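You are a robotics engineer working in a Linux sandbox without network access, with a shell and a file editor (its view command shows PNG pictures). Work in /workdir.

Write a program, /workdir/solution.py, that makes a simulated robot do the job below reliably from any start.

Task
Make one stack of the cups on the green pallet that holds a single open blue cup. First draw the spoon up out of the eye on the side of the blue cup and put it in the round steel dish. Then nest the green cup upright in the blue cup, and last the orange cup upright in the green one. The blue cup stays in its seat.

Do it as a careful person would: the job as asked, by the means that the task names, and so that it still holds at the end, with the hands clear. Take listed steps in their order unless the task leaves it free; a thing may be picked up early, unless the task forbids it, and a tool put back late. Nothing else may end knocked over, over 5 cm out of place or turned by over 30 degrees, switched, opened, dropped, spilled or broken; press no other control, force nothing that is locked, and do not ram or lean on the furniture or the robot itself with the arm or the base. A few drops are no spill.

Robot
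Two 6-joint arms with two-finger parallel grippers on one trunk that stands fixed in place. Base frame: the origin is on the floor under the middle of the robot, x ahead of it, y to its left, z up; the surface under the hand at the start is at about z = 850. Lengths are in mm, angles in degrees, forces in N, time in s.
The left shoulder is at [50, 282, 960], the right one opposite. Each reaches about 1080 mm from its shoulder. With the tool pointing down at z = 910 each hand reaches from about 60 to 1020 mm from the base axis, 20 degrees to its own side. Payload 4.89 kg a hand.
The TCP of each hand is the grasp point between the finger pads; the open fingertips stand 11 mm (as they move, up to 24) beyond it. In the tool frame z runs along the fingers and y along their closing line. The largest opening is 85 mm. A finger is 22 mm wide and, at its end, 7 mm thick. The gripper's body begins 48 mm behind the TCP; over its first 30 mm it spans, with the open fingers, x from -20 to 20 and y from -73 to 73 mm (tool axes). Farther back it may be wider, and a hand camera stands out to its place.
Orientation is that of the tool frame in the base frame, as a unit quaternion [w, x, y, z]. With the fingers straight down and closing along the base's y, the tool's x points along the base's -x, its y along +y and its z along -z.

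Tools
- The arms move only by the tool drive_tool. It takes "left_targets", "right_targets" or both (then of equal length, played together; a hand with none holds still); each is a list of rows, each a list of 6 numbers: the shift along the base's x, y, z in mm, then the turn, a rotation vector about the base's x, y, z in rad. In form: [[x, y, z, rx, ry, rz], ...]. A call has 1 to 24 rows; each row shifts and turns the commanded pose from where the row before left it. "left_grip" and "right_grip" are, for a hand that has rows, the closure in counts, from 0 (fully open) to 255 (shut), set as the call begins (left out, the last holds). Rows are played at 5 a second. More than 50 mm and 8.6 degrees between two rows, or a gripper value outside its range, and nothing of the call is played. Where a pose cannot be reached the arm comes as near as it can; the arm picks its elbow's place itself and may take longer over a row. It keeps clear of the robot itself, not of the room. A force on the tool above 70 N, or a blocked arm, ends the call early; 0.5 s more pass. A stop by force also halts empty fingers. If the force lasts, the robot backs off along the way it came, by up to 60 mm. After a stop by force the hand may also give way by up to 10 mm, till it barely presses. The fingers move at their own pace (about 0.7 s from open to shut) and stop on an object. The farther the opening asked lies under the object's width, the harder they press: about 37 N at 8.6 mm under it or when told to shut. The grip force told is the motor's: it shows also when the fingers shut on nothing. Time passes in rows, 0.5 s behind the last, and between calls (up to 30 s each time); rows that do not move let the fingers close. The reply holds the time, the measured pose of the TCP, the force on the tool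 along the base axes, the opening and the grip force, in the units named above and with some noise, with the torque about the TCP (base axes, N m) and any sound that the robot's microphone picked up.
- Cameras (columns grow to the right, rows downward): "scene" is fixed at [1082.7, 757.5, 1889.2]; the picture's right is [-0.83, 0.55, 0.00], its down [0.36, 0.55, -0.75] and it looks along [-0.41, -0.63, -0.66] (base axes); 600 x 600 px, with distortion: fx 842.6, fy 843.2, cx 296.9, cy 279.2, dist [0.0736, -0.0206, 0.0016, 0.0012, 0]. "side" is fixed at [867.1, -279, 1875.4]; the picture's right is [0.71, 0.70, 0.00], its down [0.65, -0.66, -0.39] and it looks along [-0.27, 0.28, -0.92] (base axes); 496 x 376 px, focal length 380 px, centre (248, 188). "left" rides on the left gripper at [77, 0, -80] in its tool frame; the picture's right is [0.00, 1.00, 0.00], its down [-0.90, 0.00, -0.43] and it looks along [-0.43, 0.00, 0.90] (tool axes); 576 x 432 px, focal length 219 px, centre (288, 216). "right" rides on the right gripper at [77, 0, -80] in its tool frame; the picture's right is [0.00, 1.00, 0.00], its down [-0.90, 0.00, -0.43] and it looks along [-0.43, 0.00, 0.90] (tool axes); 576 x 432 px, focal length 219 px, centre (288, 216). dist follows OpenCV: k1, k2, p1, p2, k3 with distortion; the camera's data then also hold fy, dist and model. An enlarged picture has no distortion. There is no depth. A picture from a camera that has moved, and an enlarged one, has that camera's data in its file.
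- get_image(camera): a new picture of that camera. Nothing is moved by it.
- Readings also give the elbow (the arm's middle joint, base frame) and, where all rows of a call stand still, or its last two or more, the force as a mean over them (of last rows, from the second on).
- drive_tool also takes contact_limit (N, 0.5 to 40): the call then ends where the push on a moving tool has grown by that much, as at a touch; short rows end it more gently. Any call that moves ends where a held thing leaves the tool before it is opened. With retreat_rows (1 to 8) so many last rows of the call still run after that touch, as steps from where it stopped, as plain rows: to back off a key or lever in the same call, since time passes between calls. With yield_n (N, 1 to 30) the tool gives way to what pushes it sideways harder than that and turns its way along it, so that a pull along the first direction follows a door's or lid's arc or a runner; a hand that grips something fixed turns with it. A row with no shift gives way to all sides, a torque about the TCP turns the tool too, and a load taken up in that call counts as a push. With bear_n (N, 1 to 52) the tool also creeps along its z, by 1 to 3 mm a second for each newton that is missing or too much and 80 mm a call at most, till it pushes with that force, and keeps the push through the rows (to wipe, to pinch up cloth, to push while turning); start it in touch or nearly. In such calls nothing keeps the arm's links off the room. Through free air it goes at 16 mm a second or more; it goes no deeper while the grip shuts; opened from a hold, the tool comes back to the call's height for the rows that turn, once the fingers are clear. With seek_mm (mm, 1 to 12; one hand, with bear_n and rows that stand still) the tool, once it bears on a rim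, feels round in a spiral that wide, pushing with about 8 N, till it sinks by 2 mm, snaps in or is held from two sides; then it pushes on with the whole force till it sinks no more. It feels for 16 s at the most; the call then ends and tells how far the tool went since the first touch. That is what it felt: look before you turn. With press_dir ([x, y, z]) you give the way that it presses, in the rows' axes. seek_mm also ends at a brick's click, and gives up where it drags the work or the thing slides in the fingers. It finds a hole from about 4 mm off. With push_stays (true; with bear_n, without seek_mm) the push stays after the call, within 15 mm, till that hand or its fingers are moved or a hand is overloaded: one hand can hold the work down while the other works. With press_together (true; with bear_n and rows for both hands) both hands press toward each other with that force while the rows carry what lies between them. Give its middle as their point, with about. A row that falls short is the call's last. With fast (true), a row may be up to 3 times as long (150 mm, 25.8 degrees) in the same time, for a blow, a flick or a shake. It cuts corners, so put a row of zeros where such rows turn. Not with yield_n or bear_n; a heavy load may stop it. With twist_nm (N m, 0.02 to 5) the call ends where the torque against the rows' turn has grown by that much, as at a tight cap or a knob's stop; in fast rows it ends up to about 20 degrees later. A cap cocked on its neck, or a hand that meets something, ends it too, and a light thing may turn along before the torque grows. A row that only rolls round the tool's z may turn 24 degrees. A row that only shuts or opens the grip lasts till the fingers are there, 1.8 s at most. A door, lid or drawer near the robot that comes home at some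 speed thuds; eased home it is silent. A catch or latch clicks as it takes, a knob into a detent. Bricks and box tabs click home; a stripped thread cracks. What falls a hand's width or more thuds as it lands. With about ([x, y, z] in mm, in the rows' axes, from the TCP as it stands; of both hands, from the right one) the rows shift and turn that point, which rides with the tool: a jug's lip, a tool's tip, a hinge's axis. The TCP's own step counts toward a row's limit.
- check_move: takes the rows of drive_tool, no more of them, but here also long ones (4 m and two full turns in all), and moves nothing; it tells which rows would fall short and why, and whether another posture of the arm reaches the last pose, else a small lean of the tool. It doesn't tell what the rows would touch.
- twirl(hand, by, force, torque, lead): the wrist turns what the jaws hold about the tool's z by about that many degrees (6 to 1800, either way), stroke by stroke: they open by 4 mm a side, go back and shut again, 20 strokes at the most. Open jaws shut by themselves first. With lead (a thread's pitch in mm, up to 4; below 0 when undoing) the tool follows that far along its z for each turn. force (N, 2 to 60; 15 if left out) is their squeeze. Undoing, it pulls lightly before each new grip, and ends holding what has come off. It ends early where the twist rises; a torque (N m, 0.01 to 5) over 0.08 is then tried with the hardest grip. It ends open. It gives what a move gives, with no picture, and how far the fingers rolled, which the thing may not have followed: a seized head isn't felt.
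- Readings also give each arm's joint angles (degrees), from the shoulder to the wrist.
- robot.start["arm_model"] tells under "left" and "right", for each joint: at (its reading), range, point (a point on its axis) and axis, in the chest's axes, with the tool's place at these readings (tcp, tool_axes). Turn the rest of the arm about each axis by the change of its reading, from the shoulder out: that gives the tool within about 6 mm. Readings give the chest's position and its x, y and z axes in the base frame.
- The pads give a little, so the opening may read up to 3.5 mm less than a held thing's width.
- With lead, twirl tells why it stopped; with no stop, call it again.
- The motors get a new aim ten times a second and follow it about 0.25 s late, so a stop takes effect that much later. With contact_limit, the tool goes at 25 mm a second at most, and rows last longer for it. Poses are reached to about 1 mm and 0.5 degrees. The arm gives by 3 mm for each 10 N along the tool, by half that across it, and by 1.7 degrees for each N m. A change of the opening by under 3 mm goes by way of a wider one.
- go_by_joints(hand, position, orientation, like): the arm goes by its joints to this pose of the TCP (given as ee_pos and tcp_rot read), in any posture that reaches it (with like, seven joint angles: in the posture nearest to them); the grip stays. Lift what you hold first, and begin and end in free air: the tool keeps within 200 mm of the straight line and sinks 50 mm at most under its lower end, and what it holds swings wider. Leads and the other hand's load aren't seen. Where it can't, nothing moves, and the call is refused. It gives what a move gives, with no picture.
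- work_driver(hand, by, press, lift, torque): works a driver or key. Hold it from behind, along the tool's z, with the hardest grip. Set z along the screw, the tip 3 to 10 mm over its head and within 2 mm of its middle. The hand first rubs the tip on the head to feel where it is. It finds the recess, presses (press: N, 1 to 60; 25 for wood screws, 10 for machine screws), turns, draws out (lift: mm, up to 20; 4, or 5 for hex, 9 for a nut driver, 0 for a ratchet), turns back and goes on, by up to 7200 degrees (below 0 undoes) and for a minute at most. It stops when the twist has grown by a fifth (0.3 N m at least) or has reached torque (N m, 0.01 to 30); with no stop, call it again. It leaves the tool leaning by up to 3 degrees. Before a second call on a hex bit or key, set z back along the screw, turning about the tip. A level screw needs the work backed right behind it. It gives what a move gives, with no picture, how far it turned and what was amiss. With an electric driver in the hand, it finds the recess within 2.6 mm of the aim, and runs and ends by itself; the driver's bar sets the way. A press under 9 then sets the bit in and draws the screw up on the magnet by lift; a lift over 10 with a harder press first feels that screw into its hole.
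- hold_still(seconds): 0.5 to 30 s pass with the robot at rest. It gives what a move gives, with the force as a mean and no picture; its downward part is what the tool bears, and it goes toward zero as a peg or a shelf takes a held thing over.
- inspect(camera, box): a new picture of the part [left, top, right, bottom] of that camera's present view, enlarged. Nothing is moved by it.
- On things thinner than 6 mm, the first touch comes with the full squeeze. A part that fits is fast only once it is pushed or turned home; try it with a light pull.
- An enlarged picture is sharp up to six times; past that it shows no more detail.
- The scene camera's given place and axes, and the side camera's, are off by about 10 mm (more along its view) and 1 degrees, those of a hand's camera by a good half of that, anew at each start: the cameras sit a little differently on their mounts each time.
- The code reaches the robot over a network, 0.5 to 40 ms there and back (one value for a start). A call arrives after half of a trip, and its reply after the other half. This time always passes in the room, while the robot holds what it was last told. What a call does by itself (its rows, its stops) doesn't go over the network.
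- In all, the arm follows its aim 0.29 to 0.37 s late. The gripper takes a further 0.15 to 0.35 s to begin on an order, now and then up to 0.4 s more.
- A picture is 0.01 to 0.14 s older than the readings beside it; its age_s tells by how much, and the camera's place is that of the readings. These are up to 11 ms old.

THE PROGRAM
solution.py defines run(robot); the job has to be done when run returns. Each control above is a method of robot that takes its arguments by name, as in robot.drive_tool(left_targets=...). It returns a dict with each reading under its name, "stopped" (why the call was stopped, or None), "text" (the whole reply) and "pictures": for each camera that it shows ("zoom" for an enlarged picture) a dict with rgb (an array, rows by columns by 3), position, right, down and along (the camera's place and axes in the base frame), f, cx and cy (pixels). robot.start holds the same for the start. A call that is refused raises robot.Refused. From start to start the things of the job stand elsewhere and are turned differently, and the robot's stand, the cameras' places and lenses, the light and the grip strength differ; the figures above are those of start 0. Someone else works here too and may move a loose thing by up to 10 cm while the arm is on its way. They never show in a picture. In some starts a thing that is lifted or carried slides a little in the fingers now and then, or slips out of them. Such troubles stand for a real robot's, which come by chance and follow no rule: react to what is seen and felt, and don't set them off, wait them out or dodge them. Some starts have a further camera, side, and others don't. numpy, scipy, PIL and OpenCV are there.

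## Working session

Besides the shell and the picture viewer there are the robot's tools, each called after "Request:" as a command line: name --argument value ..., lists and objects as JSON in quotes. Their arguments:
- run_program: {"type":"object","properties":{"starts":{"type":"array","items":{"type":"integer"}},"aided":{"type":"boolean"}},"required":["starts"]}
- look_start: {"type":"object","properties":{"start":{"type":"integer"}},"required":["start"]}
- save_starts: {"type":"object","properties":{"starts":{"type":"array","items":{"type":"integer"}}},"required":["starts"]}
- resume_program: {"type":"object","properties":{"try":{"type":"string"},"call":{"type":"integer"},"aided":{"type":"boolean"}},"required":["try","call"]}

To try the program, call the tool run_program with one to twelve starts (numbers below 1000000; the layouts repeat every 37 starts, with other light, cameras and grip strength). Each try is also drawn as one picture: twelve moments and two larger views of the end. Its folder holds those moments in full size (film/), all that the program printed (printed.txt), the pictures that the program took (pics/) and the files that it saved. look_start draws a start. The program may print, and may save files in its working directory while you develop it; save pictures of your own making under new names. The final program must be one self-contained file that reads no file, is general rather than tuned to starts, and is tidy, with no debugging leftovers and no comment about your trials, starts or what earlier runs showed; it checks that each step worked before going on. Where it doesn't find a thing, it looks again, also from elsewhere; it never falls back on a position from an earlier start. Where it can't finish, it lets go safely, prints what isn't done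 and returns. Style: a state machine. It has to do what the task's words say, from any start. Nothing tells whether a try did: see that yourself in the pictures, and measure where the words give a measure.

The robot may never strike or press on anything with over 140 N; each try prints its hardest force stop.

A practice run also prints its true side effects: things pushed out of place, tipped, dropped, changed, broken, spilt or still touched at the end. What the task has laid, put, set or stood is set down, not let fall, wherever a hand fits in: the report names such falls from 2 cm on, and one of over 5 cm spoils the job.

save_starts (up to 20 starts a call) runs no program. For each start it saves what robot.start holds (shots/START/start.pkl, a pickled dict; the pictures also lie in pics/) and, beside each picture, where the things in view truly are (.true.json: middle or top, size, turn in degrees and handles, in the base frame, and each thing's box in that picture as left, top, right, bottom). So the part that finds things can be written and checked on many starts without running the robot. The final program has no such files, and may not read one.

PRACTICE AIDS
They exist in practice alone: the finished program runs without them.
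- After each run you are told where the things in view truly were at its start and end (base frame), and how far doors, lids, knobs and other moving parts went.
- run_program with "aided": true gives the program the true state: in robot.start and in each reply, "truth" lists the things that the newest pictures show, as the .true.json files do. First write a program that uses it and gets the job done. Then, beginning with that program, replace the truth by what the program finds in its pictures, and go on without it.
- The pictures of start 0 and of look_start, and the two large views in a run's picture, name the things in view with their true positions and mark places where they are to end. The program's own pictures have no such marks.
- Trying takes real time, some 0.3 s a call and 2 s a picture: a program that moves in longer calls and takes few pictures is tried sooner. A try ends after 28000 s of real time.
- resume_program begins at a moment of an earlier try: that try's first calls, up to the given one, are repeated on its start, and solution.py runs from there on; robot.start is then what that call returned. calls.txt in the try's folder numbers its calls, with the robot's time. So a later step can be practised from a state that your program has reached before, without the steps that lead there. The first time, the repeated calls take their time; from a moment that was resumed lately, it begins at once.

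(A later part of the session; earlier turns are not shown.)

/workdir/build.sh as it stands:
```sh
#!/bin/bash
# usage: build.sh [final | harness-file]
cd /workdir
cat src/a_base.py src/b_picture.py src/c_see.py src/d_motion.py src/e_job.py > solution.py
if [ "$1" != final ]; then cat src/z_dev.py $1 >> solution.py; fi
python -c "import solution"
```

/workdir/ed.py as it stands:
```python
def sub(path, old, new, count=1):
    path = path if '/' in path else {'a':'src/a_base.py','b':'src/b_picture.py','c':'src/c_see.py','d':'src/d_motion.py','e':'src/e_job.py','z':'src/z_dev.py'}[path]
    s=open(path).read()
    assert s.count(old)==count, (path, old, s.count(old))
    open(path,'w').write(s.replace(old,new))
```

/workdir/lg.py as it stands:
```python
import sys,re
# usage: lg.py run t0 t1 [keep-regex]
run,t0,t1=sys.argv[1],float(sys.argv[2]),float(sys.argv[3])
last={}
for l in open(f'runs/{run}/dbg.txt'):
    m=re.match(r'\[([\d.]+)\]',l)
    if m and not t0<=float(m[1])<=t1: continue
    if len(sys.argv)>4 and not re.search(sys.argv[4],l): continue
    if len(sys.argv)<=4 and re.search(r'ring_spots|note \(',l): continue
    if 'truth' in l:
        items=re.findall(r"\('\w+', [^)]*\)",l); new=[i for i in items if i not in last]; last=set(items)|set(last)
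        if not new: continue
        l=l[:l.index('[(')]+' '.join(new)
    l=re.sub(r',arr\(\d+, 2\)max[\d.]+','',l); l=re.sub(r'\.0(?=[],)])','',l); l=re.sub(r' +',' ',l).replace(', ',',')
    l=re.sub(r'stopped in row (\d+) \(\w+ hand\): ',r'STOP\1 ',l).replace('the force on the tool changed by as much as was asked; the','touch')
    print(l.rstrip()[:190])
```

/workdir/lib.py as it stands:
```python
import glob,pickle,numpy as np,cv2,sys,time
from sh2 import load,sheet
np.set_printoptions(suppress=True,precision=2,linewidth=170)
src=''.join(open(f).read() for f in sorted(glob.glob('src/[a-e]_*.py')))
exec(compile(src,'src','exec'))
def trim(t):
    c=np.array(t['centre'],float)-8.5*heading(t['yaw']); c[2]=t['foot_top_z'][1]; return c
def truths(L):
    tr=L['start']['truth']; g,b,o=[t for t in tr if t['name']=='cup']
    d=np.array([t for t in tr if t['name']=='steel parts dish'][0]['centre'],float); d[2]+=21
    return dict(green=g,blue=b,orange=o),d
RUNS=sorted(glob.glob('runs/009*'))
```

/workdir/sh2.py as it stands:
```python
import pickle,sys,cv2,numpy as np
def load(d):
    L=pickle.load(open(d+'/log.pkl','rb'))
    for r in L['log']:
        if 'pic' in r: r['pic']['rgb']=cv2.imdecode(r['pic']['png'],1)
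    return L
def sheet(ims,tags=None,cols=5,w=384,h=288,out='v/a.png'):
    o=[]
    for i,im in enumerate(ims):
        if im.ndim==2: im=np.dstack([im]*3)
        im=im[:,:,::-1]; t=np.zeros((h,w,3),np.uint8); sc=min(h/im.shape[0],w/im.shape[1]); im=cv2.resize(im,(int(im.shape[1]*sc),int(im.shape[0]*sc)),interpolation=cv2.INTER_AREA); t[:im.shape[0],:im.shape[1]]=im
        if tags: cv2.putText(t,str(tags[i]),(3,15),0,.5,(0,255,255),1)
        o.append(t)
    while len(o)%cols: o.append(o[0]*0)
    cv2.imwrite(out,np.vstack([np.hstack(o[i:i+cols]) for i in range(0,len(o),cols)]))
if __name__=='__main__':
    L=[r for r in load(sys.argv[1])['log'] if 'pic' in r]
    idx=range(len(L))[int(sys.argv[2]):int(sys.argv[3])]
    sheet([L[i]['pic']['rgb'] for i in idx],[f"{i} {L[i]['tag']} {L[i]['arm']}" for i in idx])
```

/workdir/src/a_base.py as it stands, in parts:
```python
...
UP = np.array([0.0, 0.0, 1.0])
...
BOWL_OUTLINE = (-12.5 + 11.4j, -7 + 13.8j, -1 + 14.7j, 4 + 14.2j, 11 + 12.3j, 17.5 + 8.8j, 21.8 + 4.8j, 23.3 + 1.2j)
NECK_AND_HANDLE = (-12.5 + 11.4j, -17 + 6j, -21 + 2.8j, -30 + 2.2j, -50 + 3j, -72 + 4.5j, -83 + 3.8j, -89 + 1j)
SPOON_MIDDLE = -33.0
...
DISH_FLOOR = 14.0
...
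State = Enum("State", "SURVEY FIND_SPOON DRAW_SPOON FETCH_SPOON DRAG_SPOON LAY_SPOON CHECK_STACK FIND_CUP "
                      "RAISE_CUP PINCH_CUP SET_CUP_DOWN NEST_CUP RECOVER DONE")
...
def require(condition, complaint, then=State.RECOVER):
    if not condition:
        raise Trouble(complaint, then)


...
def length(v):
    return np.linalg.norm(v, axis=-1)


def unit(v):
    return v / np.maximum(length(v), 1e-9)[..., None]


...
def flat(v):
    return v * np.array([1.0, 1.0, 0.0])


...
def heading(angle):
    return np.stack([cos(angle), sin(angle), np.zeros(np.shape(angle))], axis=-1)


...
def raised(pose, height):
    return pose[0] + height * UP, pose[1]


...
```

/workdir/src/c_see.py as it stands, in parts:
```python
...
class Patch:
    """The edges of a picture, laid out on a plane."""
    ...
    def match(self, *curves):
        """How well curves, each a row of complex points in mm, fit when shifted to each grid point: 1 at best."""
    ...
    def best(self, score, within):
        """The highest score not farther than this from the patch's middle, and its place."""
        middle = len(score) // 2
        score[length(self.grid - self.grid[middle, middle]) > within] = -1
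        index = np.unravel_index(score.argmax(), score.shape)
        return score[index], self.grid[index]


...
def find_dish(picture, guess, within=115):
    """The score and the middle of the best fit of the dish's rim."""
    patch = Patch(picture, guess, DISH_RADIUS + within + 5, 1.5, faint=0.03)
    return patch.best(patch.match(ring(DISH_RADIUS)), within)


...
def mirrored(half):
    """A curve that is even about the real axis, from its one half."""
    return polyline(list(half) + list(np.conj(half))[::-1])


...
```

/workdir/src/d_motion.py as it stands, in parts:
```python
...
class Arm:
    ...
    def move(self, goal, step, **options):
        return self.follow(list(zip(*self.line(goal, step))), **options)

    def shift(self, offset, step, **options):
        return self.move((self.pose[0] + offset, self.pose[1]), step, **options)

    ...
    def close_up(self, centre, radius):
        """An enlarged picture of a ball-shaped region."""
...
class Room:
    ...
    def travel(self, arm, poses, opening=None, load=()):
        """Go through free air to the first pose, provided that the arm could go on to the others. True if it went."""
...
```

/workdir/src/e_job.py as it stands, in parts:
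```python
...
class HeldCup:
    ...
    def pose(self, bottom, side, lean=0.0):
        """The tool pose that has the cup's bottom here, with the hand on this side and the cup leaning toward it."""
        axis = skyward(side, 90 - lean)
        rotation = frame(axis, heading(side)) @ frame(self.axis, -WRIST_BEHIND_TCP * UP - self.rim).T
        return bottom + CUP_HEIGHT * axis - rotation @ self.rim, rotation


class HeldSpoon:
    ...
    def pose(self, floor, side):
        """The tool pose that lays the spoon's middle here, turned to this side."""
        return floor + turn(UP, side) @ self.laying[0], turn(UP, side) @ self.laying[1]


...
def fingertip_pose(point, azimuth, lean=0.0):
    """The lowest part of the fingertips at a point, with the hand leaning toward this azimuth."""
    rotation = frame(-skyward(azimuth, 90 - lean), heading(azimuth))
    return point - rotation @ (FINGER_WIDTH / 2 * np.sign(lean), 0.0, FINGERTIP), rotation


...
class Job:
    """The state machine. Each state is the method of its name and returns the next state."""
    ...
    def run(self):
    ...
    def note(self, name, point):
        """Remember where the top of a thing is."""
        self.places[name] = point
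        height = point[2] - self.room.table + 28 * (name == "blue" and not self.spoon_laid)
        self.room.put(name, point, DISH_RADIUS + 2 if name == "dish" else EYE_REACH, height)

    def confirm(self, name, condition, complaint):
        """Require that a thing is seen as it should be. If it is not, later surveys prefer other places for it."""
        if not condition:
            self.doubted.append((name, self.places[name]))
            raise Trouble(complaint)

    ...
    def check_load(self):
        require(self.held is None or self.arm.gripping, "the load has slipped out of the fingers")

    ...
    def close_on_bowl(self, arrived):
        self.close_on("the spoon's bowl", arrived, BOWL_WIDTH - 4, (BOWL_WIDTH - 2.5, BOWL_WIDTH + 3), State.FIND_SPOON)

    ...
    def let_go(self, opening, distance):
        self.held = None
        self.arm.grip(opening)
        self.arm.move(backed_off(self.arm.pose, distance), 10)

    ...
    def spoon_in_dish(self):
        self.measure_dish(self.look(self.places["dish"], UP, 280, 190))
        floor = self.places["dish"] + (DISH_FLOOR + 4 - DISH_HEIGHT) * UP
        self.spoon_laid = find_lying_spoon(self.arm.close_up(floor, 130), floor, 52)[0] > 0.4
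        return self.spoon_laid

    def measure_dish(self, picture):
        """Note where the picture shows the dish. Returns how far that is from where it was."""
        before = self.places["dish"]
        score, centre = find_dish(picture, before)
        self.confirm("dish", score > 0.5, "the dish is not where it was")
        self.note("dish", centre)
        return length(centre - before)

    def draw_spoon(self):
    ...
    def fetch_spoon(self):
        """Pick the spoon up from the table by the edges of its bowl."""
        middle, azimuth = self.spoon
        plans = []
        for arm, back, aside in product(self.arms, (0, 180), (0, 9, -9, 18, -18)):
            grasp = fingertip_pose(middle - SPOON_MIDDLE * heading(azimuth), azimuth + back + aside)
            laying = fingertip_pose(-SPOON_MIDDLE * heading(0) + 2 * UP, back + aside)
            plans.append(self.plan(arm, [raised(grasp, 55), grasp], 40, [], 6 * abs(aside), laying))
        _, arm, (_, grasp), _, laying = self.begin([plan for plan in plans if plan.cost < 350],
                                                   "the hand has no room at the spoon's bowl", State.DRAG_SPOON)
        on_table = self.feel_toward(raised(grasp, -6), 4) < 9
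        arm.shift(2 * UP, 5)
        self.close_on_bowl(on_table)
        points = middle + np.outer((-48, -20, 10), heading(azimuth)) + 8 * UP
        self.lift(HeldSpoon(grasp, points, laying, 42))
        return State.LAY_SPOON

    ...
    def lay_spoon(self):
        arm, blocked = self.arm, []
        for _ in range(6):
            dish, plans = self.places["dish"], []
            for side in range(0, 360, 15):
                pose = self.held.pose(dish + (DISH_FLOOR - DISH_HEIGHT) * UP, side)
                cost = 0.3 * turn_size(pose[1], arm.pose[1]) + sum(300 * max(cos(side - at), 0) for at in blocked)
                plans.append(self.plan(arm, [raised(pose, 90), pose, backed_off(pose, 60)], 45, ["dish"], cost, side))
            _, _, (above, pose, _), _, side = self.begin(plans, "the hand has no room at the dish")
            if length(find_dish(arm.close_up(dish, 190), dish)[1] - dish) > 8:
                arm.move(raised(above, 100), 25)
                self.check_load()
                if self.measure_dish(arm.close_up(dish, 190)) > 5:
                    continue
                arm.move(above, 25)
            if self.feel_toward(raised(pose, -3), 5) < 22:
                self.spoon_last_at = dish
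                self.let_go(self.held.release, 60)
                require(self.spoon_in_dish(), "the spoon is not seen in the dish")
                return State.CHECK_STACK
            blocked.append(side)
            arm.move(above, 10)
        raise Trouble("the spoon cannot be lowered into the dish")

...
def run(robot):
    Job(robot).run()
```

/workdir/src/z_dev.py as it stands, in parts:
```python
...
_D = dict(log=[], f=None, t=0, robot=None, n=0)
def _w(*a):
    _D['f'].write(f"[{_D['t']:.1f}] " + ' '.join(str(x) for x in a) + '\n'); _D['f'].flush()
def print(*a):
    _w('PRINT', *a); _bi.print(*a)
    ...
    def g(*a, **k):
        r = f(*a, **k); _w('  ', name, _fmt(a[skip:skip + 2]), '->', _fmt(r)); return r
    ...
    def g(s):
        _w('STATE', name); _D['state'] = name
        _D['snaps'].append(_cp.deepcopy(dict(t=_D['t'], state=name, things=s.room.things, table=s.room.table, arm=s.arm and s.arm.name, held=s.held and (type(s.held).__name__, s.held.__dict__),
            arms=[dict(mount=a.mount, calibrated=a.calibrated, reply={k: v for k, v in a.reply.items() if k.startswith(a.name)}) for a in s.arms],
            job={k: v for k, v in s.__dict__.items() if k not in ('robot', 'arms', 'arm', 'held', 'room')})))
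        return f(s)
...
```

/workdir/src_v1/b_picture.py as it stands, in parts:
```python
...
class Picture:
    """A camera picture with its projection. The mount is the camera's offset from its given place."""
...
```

View /workdir/v/a.png

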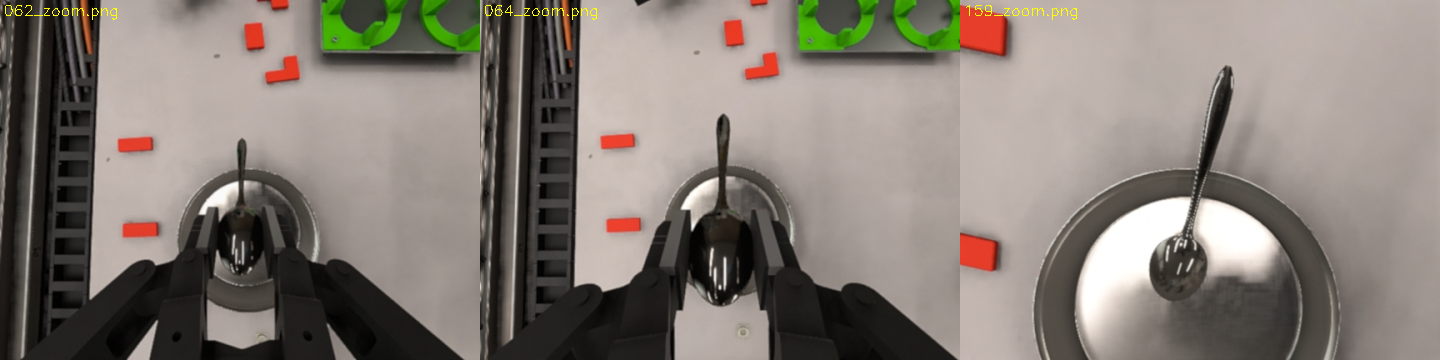

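```bash
cd /workdir; cat > /tmp/e3.py <<'E'
import sys; sys.path.insert(0,'/workdir')
from ed import sub
sub('e','''                arm.move(raised(above, 100), 25)
                self.check_load()
                if self.measure_dish(arm.close_up(dish, 190)) > 5:
                    continue
                arm.move(above, 25)
            if self.feel_toward(raised(pose, -3), 5) < 22:
                self.spoon_last_at = dish
                self.let_go(self.held.release, 60)
                require(self.spoon_in_dish(), "the spoon is not seen in the dish")
                return State.CHECK_STACK
            blocked.append(side)
            arm.move(above, 10)
''','''                clear_view = above[0] + 50 * UP - 130 * unit(flat(above[1][:, 0])), above[1]
                self.room.travel(arm, [clear_view], load=self.held.spheres)
                self.measure_dish(arm.close_up(dish, 190))
            elif self.feel_toward(raised(pose, -3), 5) < 22:
                self.spoon_last_at = dish
                self.let_go(self.held.release, 60)
                require(self.spoon_in_dish(), "the spoon is not seen in the dish")
                return State.CHECK_STACK
            else:
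                blocked.append(side)
                arm.move(above, 10)
''')
sub('e','''        """Note where the picture shows the dish. Returns how far that is from where it was."""
        before = self.places["dish"]
        score, centre = find_dish(picture, before)
        self.confirm("dish", score > 0.5, "the dish is not where it was")
        self.note("dish", centre)
        return length(centre - before)
''','''        score, centre = find_dish(picture, self.places["dish"])
        self.confirm("dish", score > 0.45, "the dish is not where it was")
        self.note("dish", centre)
''')
sub('e','''        """Pick the spoon up from the table by the edges of its bowl."""
        middle, azimuth = self.spoon
        plans = []
''','''        """Pick the spoon up by the edges of its bowl, from the table or from where it hangs out of the dish."""
        middle, azimuth = self.spoon
        bowl, ignore, plans = middle - SPOON_MIDDLE * heading(azimuth), [], []
        if length(flat(bowl - self.places["dish"])) < 55:
            bowl, ignore = bowl + DISH_FLOOR * UP, ["dish"]
''')
sub('e','fingertip_pose(middle - SPOON_MIDDLE * heading(azimuth), azimuth + back + aside)','fingertip_pose(bowl, azimuth + back + aside)')
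sub('e','[raised(grasp, 55), grasp], 40, [], 6','[raised(grasp, 55), grasp], 40, ignore, 6')
sub('e','''        on_table = self.feel_toward(raised(grasp, -6), 4) < 9
        arm.shift(2 * UP, 5)
        self.close_on_bowl(on_table)
        points = middle + np.outer((-48, -20, 10), heading(azimuth)) + 8 * UP
''','''        down = self.feel_toward(raised(grasp, -6), 4) < 9 + 8 * bool(ignore)
        arm.shift(2 * UP, 5)
        self.close_on_bowl(down)
        points = bowl - np.outer((81, 53, 23), heading(azimuth)) + 8 * UP
''')
E
python /tmp/e3.py; cat > h_dish.py <<'E'


# dev harness: make the program's idea of the dish wrong, as if someone had moved it; then leave the spoon on the rim once
def _harness(job):
    rng = np.random.default_rng(int(abs(job.robot.start['pictures']['scene']['position'][0] * 1e4)))
    todo = {'move', 'rim'}
    lay, feel = Job.lay_spoon, Job.feel_toward
    def lay_spoon(s):
        if 'move' in todo:
            todo.discard('move'); off = rng.uniform(70, 100) * heading(rng.uniform(-130, -50))
            _w('FAKE DISH MOVE', off.round()); job.note('dish', job.places['dish'] + off)
        return lay(s)
    def feel_toward(s, pose, force):
        if 'rim' in todo and _D['state'] == 'lay_spoon':
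            todo.discard('rim'); off = (rng.choice([45, 58, 70, -70, -85]) * unit(flat(pose[1][:, 0])) + rng.uniform(-20, 20) * pose[1][:, 1])
            _w('RIM LAY', off.round(), round(off @ unit(flat(pose[1][:, 0])))); s.arm.shift(off, 20); feel(s, (pose[0] + off, pose[1]), 2) if False else s.arm.move((pose[0] + off, pose[1]), 5, contact_limit=1.5); return 0
        return feel(s, pose, force)
    def check_stack(s): return State.DONE
    Job.lay_spoon, Job.feel_toward, Job.check_stack = lay_spoon, feel_toward, check_stack
    job.run()
E
./build.sh h_dish.py;  awk 'length>120 {print FILENAME": "FNR}' src/[a-e]_*.py
```

```text
(no output)
```

Request:
run_program --starts '[111,112,113,115,114,125]' --aided true

```text
start 111: the program ran to its end; ended at 308 s after 211 calls; force stops 0; side effects: coffee spoon was let fall 3 cm into its place; picture: runs/029_start111/film.png
truly, at the start (base frame, mm): coffee spoon middle [858.0, 43.0, 942.0], turned -24.0 degrees; steel parts dish middle [657.0, -259.0, 871.0], turned 36.0 degrees; cup middle [764.0, -48.0, 898.0], turned -177.0 degrees; cup middle [866.0, 82.0, 925.0], turned -100.0 degrees; cup middle [502.0, 243.0, 898.0], turned -79.0 degrees
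truly, at the end (base frame, mm): coffee spoon middle [656.0, -258.0, 867.0], turned 75.0 degrees; steel parts dish middle [657.0, -259.0, 871.0], turned 36.0 degrees; cup middle [764.0, -48.0, 898.0], turned -177.0 degrees; cup middle [865.0, 84.0, 925.0], turned -100.0 degrees; cup middle [502.0, 243.0, 898.0], turned -79.0 degrees
lay_spoon: the spoon is not seen in the dish
find_spoon: the spoon is not seen
Not done: the green cup is not nested; the orange cup is not nested.

start 112: the program ran to its end; ended at 849 s after 619 calls; force stops 0; side effects: none; picture: runs/029_start112/film.png
truly, at the start (base frame, mm): coffee spoon middle [844.0, -140.0, 942.0], turned -24.0 degrees; steel parts dish middle [845.0, -337.0, 871.0], turned -13.0 degrees; cup middle [497.0, -266.0, 898.0], turned 24.0 degrees; cup middle [852.0, -101.0, 925.0], turned -100.0 degrees; cup middle [598.0, 174.0, 898.0], turned -150.0 degrees
truly, at the end (base frame, mm): coffee spoon middle [811.0, -261.0, 886.0], turned 104.0 degrees; steel parts dish middle [845.0, -337.0, 871.0], turned -13.0 degrees; cup middle [497.0, -266.0, 898.0], turned 24.0 degrees; cup middle [851.0, -100.0, 925.0], turned -103.0 degrees; cup middle [598.0, 174.0, 898.0], turned -150.0 degrees; lid stopper middle [529.0, 735.0, 872.0], turned to 0.0 degrees (shut 0.0, open 80.0)
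truly, parts that move: lid stopper turns from 0 (shut) to 80 (open) degrees: 0 at the start, 0 to 0 on the way, 0 at the end
lay_spoon: the spoon is not seen in the dish
fetch_spoon: the hand has no room at the spoon's bowl
drag_spoon: the right hand did not get where it was sent
survey: the right hand did not get where it was sent
find_spoon: the spoon is not seen
find_spoon: the spoon is not seen
find_spoon: the spoon is not seen
find_spoon: the spoon is not seen
find_spoon: the spoon is not seen
find_spoon: the spoon is not seen
find_spoon: the spoon is not seen
Not done: the spoon is not in the dish; the green cup is not nested; the orange cup is not nested.

start 113: the program ran to its end; ended at 97 s after 69 calls; force stops 0; side effects: none; picture: runs/029_start113/film.png
truly, at the start (base frame, mm): coffee spoon middle [894.0, -115.0, 942.0], turned -24.0 degrees; steel parts dish middle [603.0, -447.0, 871.0], turned 171.0 degrees; cup middle [483.0, -157.0, 898.0], turned 172.0 degrees; cup middle [902.0, -76.0, 925.0], turned -100.0 degrees; cup middle [444.0, -6.0, 898.0], turned -116.0 degrees
truly, at the end (base frame, mm): coffee spoon middle [589.0, -491.0, 885.0], turned 76.0 degrees; steel parts dish middle [603.0, -447.0, 871.0], turned 171.0 degrees; cup middle [483.0, -157.0, 898.0], turned 172.0 degrees; cup middle [902.0, -74.0, 925.0], turned -101.0 degrees; cup middle [444.0, -6.0, 898.0], turned -116.0 degrees
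Not done: the green cup is not nested; the orange cup is not nested.

start 115: the program ran to its end; ended at 961 s after 699 calls; force stops 0; side effects: none; picture: runs/029_start115/film.png
truly, at the start (base frame, mm): coffee spoon middle [794.0, 31.0, 942.0], turned -24.0 degrees; steel parts dish middle [460.0, -295.0, 871.0], turned -53.0 degrees; cup middle [455.0, -20.0, 898.0], turned 75.0 degrees; cup middle [802.0, 70.0, 925.0], turned -100.0 degrees; cup middle [495.0, 180.0, 898.0], turned 146.0 degrees
truly, at the end (base frame, mm): coffee spoon middle [466.0, -210.0, 884.0], turned 84.0 degrees; steel parts dish middle [460.0, -295.0, 871.0], turned -53.0 degrees; cup middle [455.0, -20.0, 898.0], turned 75.0 degrees; cup middle [802.0, 71.0, 925.0], turned -101.0 degrees; cup middle [495.0, 180.0, 898.0], turned 146.0 degrees; cup pallet middle [600.0, -605.0, 875.0], turned -90.0 degrees
lay_spoon: the spoon is not seen in the dish
find_spoon: the spoon is not seen
find_spoon: the spoon is not seen
find_spoon: the spoon is not seen
find_spoon: the spoon is not seen
find_spoon: the spoon is not seen
find_spoon: the spoon is not seen
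find_spoon: the spoon is not seen
Not done: the spoon is not in the dish; the green cup is not nested; the orange cup is not nested.

start 114: the program ran to its end; ended at 158 s after 117 calls; force stops 0; side effects: none; picture: runs/029_start114/film.png
truly, at the start (base frame, mm): coffee spoon middle [679.0, -7.0, 942.0], turned -24.0 degrees; steel parts dish middle [446.0, -271.0, 871.0], turned -67.0 degrees; cup middle [362.0, 17.0, 898.0], turned -21.0 degrees; cup middle [687.0, 32.0, 925.0], turned -100.0 degrees; cup middle [412.0, 367.0, 898.0], turned 112.0 degrees
truly, at the end (base frame, mm): coffee spoon middle [445.0, -275.0, 867.0], turned 91.0 degrees; steel parts dish middle [446.0, -271.0, 871.0], turned -67.0 degrees; cup middle [362.0, 17.0, 898.0], turned -21.0 degrees; cup middle [686.0, 34.0, 925.0], turned -101.0 degrees; cup middle [412.0, 367.0, 898.0], turned 112.0 degrees; cup lid middle [469.0, 703.0, 860.0], turned 110.0 degrees
lay_spoon: the spoon is not seen in the dish
Not done: the green cup is not nested; the orange cup is not nested.

start 125: the program ran to its end; ended at 1037 s after 753 calls; force stops 0; side effects: none; picture: runs/029_start125/film.png
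truly, at the start (base frame, mm): coffee spoon middle [794.0, -82.0, 942.0], turned -24.0 degrees; steel parts dish middle [426.0, -337.0, 871.0], turned 38.0 degrees; cup middle [741.0, -208.0, 898.0], turned -41.0 degrees; cup middle [802.0, -43.0, 925.0], turned -100.0 degrees; cup middle [640.0, 95.0, 898.0], turned -73.0 degrees
truly, at the end (base frame, mm): coffee spoon middle [436.0, -255.0, 885.0], turned 77.0 degrees; steel parts dish middle [426.0, -337.0, 871.0], turned 38.0 degrees; cup middle [741.0, -208.0, 898.0], turned -41.0 degrees; cup middle [803.0, -41.0, 925.0], turned -100.0 degrees; cup middle [640.0, 95.0, 898.0], turned -73.0 degrees; lid stopper middle [478.0, 685.0, 872.0], turned to 0.0 degrees (shut 0.0, open 80.0); cup lid middle [469.0, 704.0, 860.0], turned 110.0 degrees
truly, parts that move: lid stopper turns from 0 (shut) to 80 (open) degrees: 0 at the start, 0 to 0 on the way, 0 at the end
lay_spoon: the spoon is not seen in the dish
find_spoon: the spoon is not seen
find_spoon: the spoon is not seen
find_spoon: the spoon is not seen
find_spoon: the spoon is not seen
find_spoon: the spoon is not seen
find_spoon: the spoon is not seen
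find_spoon: the spoon is not seen
Not done: the spoon is not in the dish; the green cup is not nested; the orange cup is not nested.
```

```bash
cd /workdir; grep -h -E "FAKE|RIM LAY" runs/029_*/dbg.txt | tr '\n' ';'; echo; python lg.py 029_start112 75 160 'find_dish|PRINT|STATE|STOP|find_lying|plan|truth|blocked' | cut -c1-170 | head -30; for s in 111 115 125 113; do echo == $s; python lg.py 029_start$s 70 150 'find_lying|truth|STATE' | cut -c1-110 | head -9; done
```

```text
[67.3] FAKE DISH MOVE [-19. -82.   0.];[76.8] RIM LAY [37. 78. -0.] -85;[66.3] FAKE DISH MOVE [  0. -77.   0.];[74.6] RIM LAY [-33.  79.   0.] -85;[69.5] FAKE DISH MOVE [-36. -81.   0.];[80.3] RIM LAY [-13. -43.   0.] 45;[62.6] FAKE DISH MOVE [ 18. -94.   0.];[72.2] RIM LAY [-12. -57.   0.] 58;[66.3] FAKE DISH MOVE [ 24. -67.   0.];[76.6] RIM LAY [ 5. 87.  0.] -85;[63.3] FAKE DISH MOVE [-32. -86.   0.];[74.3] RIM LAY [10. 85.  0.] -85;
[88.1] truth 17 ('cof',[811,-261,886],104,139) ('ste',[845,-337,871],-13,0) ('cup',[497,-266,898],24,0) ('cup',[851,-100,925],-103,0) ('cup',[598,174,898],-150,0)
[88.1] find_dish (pic17,[845.2,-338.1,892]) -> (0.81,[843.7,-336.6,892])
[88.1] find_lying_spoon (pic18,[843.7,-336.6,868]) -> (0.26,[813.3,-312.6,868],41)
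[88.1] PRINT lay_spoon: the spoon is not seen in the dish
[88.1] STATE recover
[88.1] STATE survey
[109] STATE find_spoon
[118.6] find_dish (pic25,[844.9,-332.6,891.4]) -> (0.82,[844.9,-337.1,891.4])
[118.6] find_lying_spoon (pic26,[844.9,-337.1,867.4]) -> (0.31,[790.5,-325.1,867.4],79)
[127.3] find_lying_spoon (pic29,[845.2,-338.1,853.4]) -> (0.37,[846.8,-255.7,853.4],159)
[132.4] find_lying_spoon (pic30,[846.8,-255.7,853.4]) -> (0.30,[837.2,-258.9,853.4],154)
[136.2] find_lying_spoon (pic31,[845.2,-558.1,853.4]) -> (0.45,[918.8,-634.1,853.4],19)
[140.9] find_lying_spoon (pic32,[918.8,-634.1,853.4]) -> (0.53,[915.6,-628.5,853.4],21)
[140.9] STATE fetch_spoon
[140.9] PRINT fetch_spoon: the hand has no room at the spoon's bowl
[140.9] STATE drag_spoon
[145.2] PRINT drag_spoon: the right hand did not get where it was sent
[145.2] STATE recover
[145.2] STATE survey
[149.9] PRINT survey: the right hand did not get where it was sent
[149.9] STATE recover
[149.9] STATE survey
== 111
[72.2] truth 14 ('cof',[640,-333,954],73,152) ('ste',[657,-259,871],36,0) ('cup',[764,-48,898],-177,0) ('cup',
[74.8] truth 15 ('cof',[674,-204,1004],73,150)
[76.8] truth 16 ('cof',[660,-248,955],73,151)
[89.4] truth 17 ('cof',[695,-183,885],74,140)
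[89.4] find_lying_spoon (pic18,[656.5,-258.3,868]) -> (0.22,[637.3,-289.5,868],336)
[89.4] STATE recover
[89.4] STATE survey
[108.7] STATE find_spoon
[117.8] find_lying_spoon (pic26,[657.3,-258.5,867.6]) -> (0.18,[669.3,-276.9,867.6],27)
== 115
[71.8] truth 14 ('cof',[484,-358,953],74,152) ('ste',[460,-295,871],-53,0) ('cup',[455,-20,898],75,0) ('cup',[
[74.4] truth 15 ('cof',[518,-233,1003],74,152)
[76.6] truth 16 ('cof',[461,-290,953],74,152)
[89.2] truth 17 ('cof',[466,-210,884],84,140)
[89.2] find_lying_spoon (pic18,[460.7,-295.1,868]) -> (0.21,[459.9,-303.1,868],235)
[89.2] STATE recover
[89.2] STATE survey
[108.4] STATE find_spoon
[116.7] find_lying_spoon (pic26,[460.7,-295.6,869]) -> (0.24,[460.7,-302,869],84)
== 125
[72.3] truth 15 ('cof',[429,-294,1004],75,152) ('ste',[426,-337,871],38,0) ('cup',[741,-208,898],-41,0) ('cup'
[74.3] truth 16 ('cof',[428,-332,952],75,152)
[87.5] truth 17 ('cof',[436,-255,885],77,139)
[87.5] find_lying_spoon (pic18,[426.3,-337.3,868]) -> (0.30,[423.1,-329.3,868],63)
[87.5] STATE recover
[87.5] STATE survey
[106.7] STATE find_spoon
[114.7] find_lying_spoon (pic26,[425.7,-337.1,868.4]) -> (0.28,[408.1,-331.5,868.4],81)
[128.6] find_lying_spoon (pic29,[426.3,-337.3,854.4]) -> (0.34,[415.1,-260.5,854.4],43)
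== 113
[75.8] truth 14 ('cof',[568,-523,954],75,152) ('ste',[603,-447,871],171,0) ('cup',[483,-157,898],172,0) ('cup'
[78.4] truth 15 ('cof',[603,-396,1003],75,152)
[80.3] truth 16 ('cof',[603,-442,953],75,152)
[92.5] truth 17 ('cof',[589,-491,885],76,156)
[92.5] find_lying_spoon (pic18,[602.8,-447.6,868]) -> (0.65,[588.4,-493.2,868],75)
```

```bash
cd /workdir; python lg.py 029_start112 140 156 'go |PRINT' | cut -c1-230; grep -n -m3 -B1 -A2 "did not get" runs/029_start112/dbg.txt | cut -c1-260 | head; python - <<'E'
from sh2 import *
ims=[];tags=[]
for s,idx in ((112,(18,29,30,32)),(115,(18,29)),(125,(18,)),(113,(18,))):
    L=load(f'runs/029_start{s}')['log']
    for i in idx: ims.append(L[i]['pic']['rgb']); tags.append(f"{s} {i} {L[i]['tag']}")
sheet(ims,tags,cols=4,w=432,h=324)
E
```

```text
[140.9] go right [951,-570,999] n 7 err [0.3,-0.5,-1.2] post [733,25,-110] w 85.2 0.0
[140.9] PRINT fetch_spoon: the hand has no room at the spoon's bowl
[145.2] go right [881,-658,925] n 12 err [-0.1,3.6,13.8] post [744,1,-93] w 0.1 22.4
[145.2] PRINT drag_spoon: the right hand did not get where it was sent
[149.9] go right [437,-235,1248] n 20 err [1.6,-4.1,-13.6] post [514,21,32] w 85.0 0.1
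[149.9] PRINT survey: the right hand did not get where it was sent
[151.2] go right [437,-235,1248] n 3 err [-0.1,0.1,0.4] post [533,20,33] w 85.0 0.0
[154.9] go right [462,-368,1273] n 15 err [-0.8,1,0.3] post [571,-10,-107] w 85.0 0.1
131-[145.2]     go right [881.0, -658.0, 925.0] n 12 err [-0.1, 3.6, 13.8] post [744.0, 1.0, -93.0] w 0.1 22.4  
132:[145.2] PRINT drag_spoon: the right hand did not get where it was sent
133-[145.2] STATE recover
134-[145.2] STATE survey
135-[149.9]     go right [437.0, -235.0, 1248.0] n 20 err [1.6, -4.1, -13.6] post [514.0, 21.0, 32.0] w 85.0 0.1  
136:[149.9] PRINT survey: the right hand did not get where it was sent
137-[149.9] STATE recover
138-[149.9] STATE survey
```

View /workdir/v/a.png

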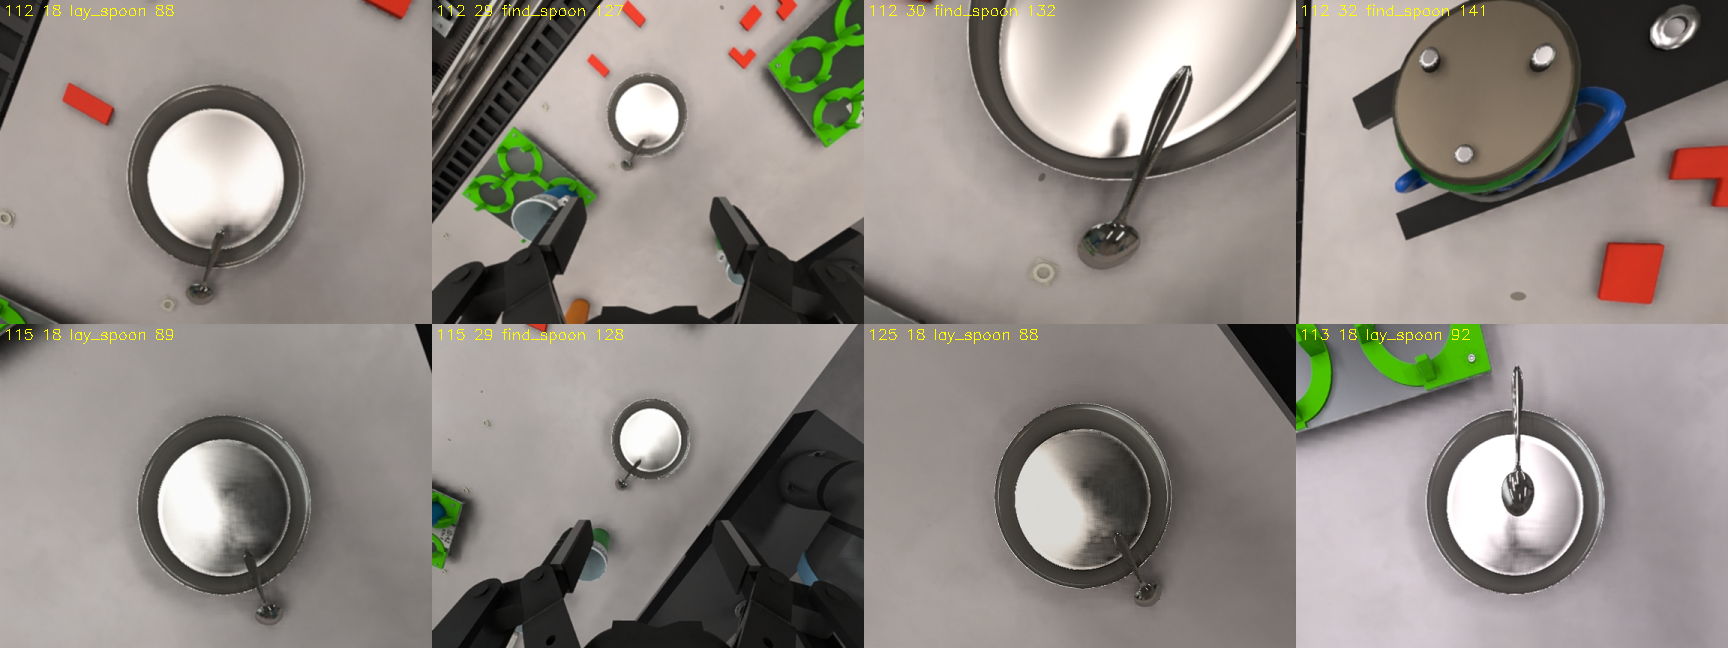

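```bash
cd /workdir; grep -n -E "14[45]\.[0-9]" runs/029_start112/calls.txt | cut -c1-420 | head -4; cat > t15.py <<'E'
from lib import *
import os,re
from multiprocessing import Pool
def fls(picture, centre, within, squash):
    def sq(c): return c.real*squash+1j*c.imag
    bowl = sq(mirrored(BOWL_OUTLINE)) - SPOON_MIDDLE*squash
    handle = sq(mirrored(NECK_AND_HANDLE) - SPOON_MIDDLE)
    def search(patch, angles, within):
        spins = np.exp(1j * np.radians(angles))
        scores = (np.minimum(patch.match(bowl * spin), patch.match(handle * spin)) for spin in spins)
        fits = [(*patch.best(score, within), angle) for score, angle in zip(scores, angles)]
        return max(fits, key=lambda fit: fit[0])
    _, middle, angle = search(Patch(picture, centre, within + 60, 1.6, faint=0.04), np.arange(0, 360, 4), within)
    return search(Patch(picture, middle, 70, 0.8, faint=0.03), angle + np.arange(-4, 5), 6)
def one(run):
    LL=load(run); L=LL['log']; out=[]; seen=set()
    for l in open(run+'/dbg.txt'):
        m=re.search(r'find_lying_spoon \(pic(\d+), ?\[(.*?)\]\) -> \(([\d.]+)',l)
        if not m: continue
        i=int(m[1]); r=L[i]; g=np.array(eval(m[2]))
        if g[2]>862 or 'mount' not in r: continue
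        key=tuple((g[:2]/30).round())+(r['pic']['f']>230,)
        if key in seen: continue
        seen.add(key)
        t=[t for rr in L[max(i-8,0):i+1] for t in (rr['truth'] or []) if t['name']=='coffee spoon']
        t=t[-1] if t else None
        p=Picture(r['pic'],r['mount']); zoom=r['pic']['f']>230
        res=[fls(p,g,25 if zoom else 170,s) for s in (1,0.72)]
        c=np.array(t['centre'],float) if t else np.zeros(3)
        out.append((run[5:],i,zoom,length(flat(c-g))<(35 if zoom else 170),int(c[2]),[(round(float(s),2),round(float(length(flat(q-c))))) for s,q,a in res]))
    return out
if __name__=='__main__':
    runs=[r for r in sorted(glob.glob('runs/01[4-9]*')+glob.glob('runs/02*')) if os.path.exists(r+'/log.pkl') and os.path.getsize(r+'/log.pkl')>1000 and not r.startswith('runs/028') and 'fetch_spoon' in open(r+'/dbg.txt').read()+'fetch_spoon'*r.startswith('runs/029')]
    R=sum(Pool(2).map(one,runs),[])
    for zoom in (False,True):
        print('zoom',zoom)
        for r in R:
            if r[2]==zoom and r[3]: print('  T',r[0],r[1],r[4],r[5])
        print('  F',sorted([r[5][0][0] for r in R if r[2]==zoom and not r[3]])[::-1][:8],sorted([r[5][1][0] for r in R if r[2]==zoom and not r[3]])[::-1][:8])
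E
time python t15.py
```

```text
107:107 145.2 s drive_tool
108:108 145.2 s check_move
zoom False
  T 014_start15 23 853 [(0.46, 1), (0.47, 5)]
  T 014_start17 23 854 [(0.53, 0), (0.32, 211)]
  T 014_start6 60 853 [(0.43, 1), (0.41, 177)]
  T 014_start6 106 853 [(0.57, 1), (0.53, 235)]
  T 014_start6 145 854 [(0.85, 1), (0.61, 6)]
  T 014_start8 27 853 [(0.52, 1), (0.39, 24)]
  T 019_start12 23 853 [(0.6, 3), (0.37, 38)]
  T 019_start12 28 853 [(0.89, 0), (0.53, 13)]
  T 019_start12 33 853 [(0.59, 1), (0.52, 167)]
  T 019_start12 44 853 [(0.41, 1), (0.47, 7)]
  T 019_start12 49 853 [(0.71, 2), (0.55, 12)]
  T 019_start13 23 853 [(0.28, 4), (0.21, 2)]
  T 019_start13 35 853 [(0.81, 0), (0.53, 11)]
  T 019_start6 25 853 [(0.36, 5), (0.44, 83)]
  T 019_start6 30 853 [(0.53, 2), (0.35, 3)]
  T 019_start6 35 853 [(0.53, 2), (0.36, 4)]
  T 019_start8 23 853 [(0.61, 1), (0.43, 82)]
  T 025_start11 23 853 [(0.78, 2), (0.55, 8)]
  T 025_start14 26 853 [(0.69, 2), (0.46, 3)]
  T 025_start18 23 853 [(0.41, 25), (0.36, 23)]
  T 025_start18 28 854 [(0.37, 187), (0.35, 198)]
  T 025_start18 32 854 [(0.62, 0), (0.47, 187)]
  T 025_start19 23 853 [(0.62, 1), (0.54, 7)]
  T 025_start40 23 853 [(0.88, 1), (0.57, 6)]
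  T 029_start111 29 885 [(0.27, 21), (0.45, 2)]
  T 029_start111 32 885 [(0.49, 10), (0.56, 163)]
  T 029_start112 29 886 [(0.37, 36), (0.43, 4)]
  T 029_start114 29 887 [(0.6, 4), (0.39, 4)]
  T 029_start115 29 884 [(0.37, 63), (0.47, 2)]
  T 029_start115 33 884 [(0.48, 10), (0.57, 4)]
  T 029_start125 29 885 [(0.34, 22), (0.44, 3)]
  T 029_start125 32 885 [(0.55, 11), (0.31, 17)]
  F [0.63, 0.63, 0.56, 0.53, 0.52, 0.51, 0.48, 0.48] [0.7, 0.56, 0.54, 0.53, 0.52, 0.52, 0.51, 0.51]
zoom True
  T 014_start15 24 853 [(0.65, 2), (0.48, 6)]
  T 014_start17 24 854 [(0.65, 3), (0.44, 6)]
  T 014_start6 24 853 [(0.61, 1), (0.37, 2)]
  T 014_start6 49 853 [(0.76, 1), (0.49, 16)]
  T 014_start6 107 853 [(0.84, 1), (0.45, 13)]
  T 014_start8 28 853 [(0.69, 1), (0.42, 8)]
  T 014_start8 73 853 [(0.62, 2), (0.45, 7)]
  T 014_start8 127 853 [(0.58, 2), (0.42, 9)]
  T 014_start8 145 853 [(0.59, 2), (0.44, 7)]
  T 014_start8 271 853 [(0.63, 1), (0.38, 7)]
  T 014_start8 289 853 [(0.63, 1), (0.41, 5)]
  T 014_start8 370 853 [(0.73, 2), (0.56, 7)]
  T 014_start8 379 853 [(0.78, 2), (0.48, 10)]
  T 019_start12 24 853 [(0.66, 2), (0.54, 15)]
  T 019_start12 29 853 [(0.82, 1), (0.55, 16)]
  T 019_start12 34 853 [(0.74, 0), (0.46, 7)]
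  T 019_start12 45 853 [(0.67, 2), (0.51, 13)]
  T 019_start12 50 853 [(0.61, 2), (0.48, 11)]
  T 019_start12 55 853 [(0.58, 1), (0.56, 5)]
  T 019_start13 25 853 [(0.85, 1), (0.49, 4)]
  T 019_start13 36 853 [(0.87, 0), (0.52, 4)]
  T 019_start14 24 853 [(0.73, 2), (0.58, 11)]
  T 019_start6 26 853 [(0.75, 3), (0.56, 4)]
  T 019_start6 31 853 [(0.82, 2), (0.57, 6)]
  T 019_start8 24 853 [(0.77, 1), (0.45, 9)]
  T 025_start11 24 853 [(0.77, 3), (0.53, 6)]
  T 025_start14 27 853 [(0.87, 1), (0.55, 7)]
  T 025_start18 24 853 [(0.66, 1), (0.5, 15)]
  T 025_start18 33 854 [(0.78, 1), (0.57, 13)]
  T 025_start19 24 853 [(0.9, 1), (0.61, 9)]
  T 025_start40 24 853 [(0.81, 0), (0.47, 8)]
  T 029_start111 33 885 [(0.5, 12), (0.6, 5)]
  T 029_start114 30 887 [(0.71, 3), (0.52, 5)]
  T 029_start115 34 884 [(0.42, 8), (0.54, 4)]
  T 029_start115 198 884 [(0.42, 6), (0.54, 3)]
  T 029_start125 33 885 [(0.3, 26), (0.23, 19)]
  T 029_start125 142 885 [(0.37, 11), (0.43, 6)]
  F [0.53, 0.41, 0.38, 0.38, 0.35, 0.35, 0.34, 0.34] [0.44, 0.43, 0.43, 0.42, 0.41, 0.36, 0.36, 0.36]
real	6m9.516s
user	10m5.652s
sys	0m3.001s
```

```bash
cd /workdir; python - <<'E'
import glob,re
n=0
for f in sorted(glob.glob('runs/*/dbg.txt')):
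    txt=open(f).read()
    if 'FORCED' in txt or 'FAKE' in txt or 'STATE' not in txt: continue
    n+=1; lines=txt.split('\n'); st=None;t0=0;grab=0
    for i,l in enumerate(lines):
        m=re.match(r'\[([\d.]+)\]',l)
        if not m: continue
        t=float(m[1])
        if 'STATE' in l: st=l.split()[-1]; t0=t
        if 'PRINT' in l and ('slipped' in l or 'did not come up' in l):
            g=[x for x in lines[:i] if '  go ' in x][-1]
            mm=re.search(r'go (\w+) (\[.*?\]) n (\d+) err (\[.*?\])',g)
            import numpy as np
            p=np.add(eval(mm[2]),eval(mm[4])) if mm else None
            print(f[5:-8],st,round(t-t0,1),'at',p.round() if mm else g[:80],'goal',mm and mm[2])
print(n)
E
```

```text
011_start4 lay_spoon 12.8 at [ 496. -296.  982.] goal [497.0, -296.0, 982.0]
011_start5 nest_cup 3.1 at [ 653.   -5. 1045.] goal [808.0, -32.0, 1101.0]
018_start43 lay_spoon 7.5 at [ 461. -217.  945.] goal [461.0, -218.0, 889.0]
018_start54 nest_cup 3.9 at [ 629.  149. 1066.] goal [756.0, 157.0, 1102.0]
026_start128 lay_spoon 7.9 at [ 460. -238.  950.] goal [459.0, -238.0, 889.0]
027_start86 nest_cup 3.2 at [ 703.  -90. 1095.] goal [770.0, -73.0, 1077.0]
027_start86 set_cup_down 3.7 at [588. -56. 919.] goal [589.0, 40.0, 925.0]
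027_start90 nest_cup 3.5 at [ 693.   14. 1097.] goal [718.0, 19.0, 1077.0]
48
```

```bash
cd /workdir; python - <<'E'
from ed import sub
sub('e','''                    if score > 0.5:
''','''                    if score > 0.55:
''')
E
./build.sh
```

```text
(no output)
```

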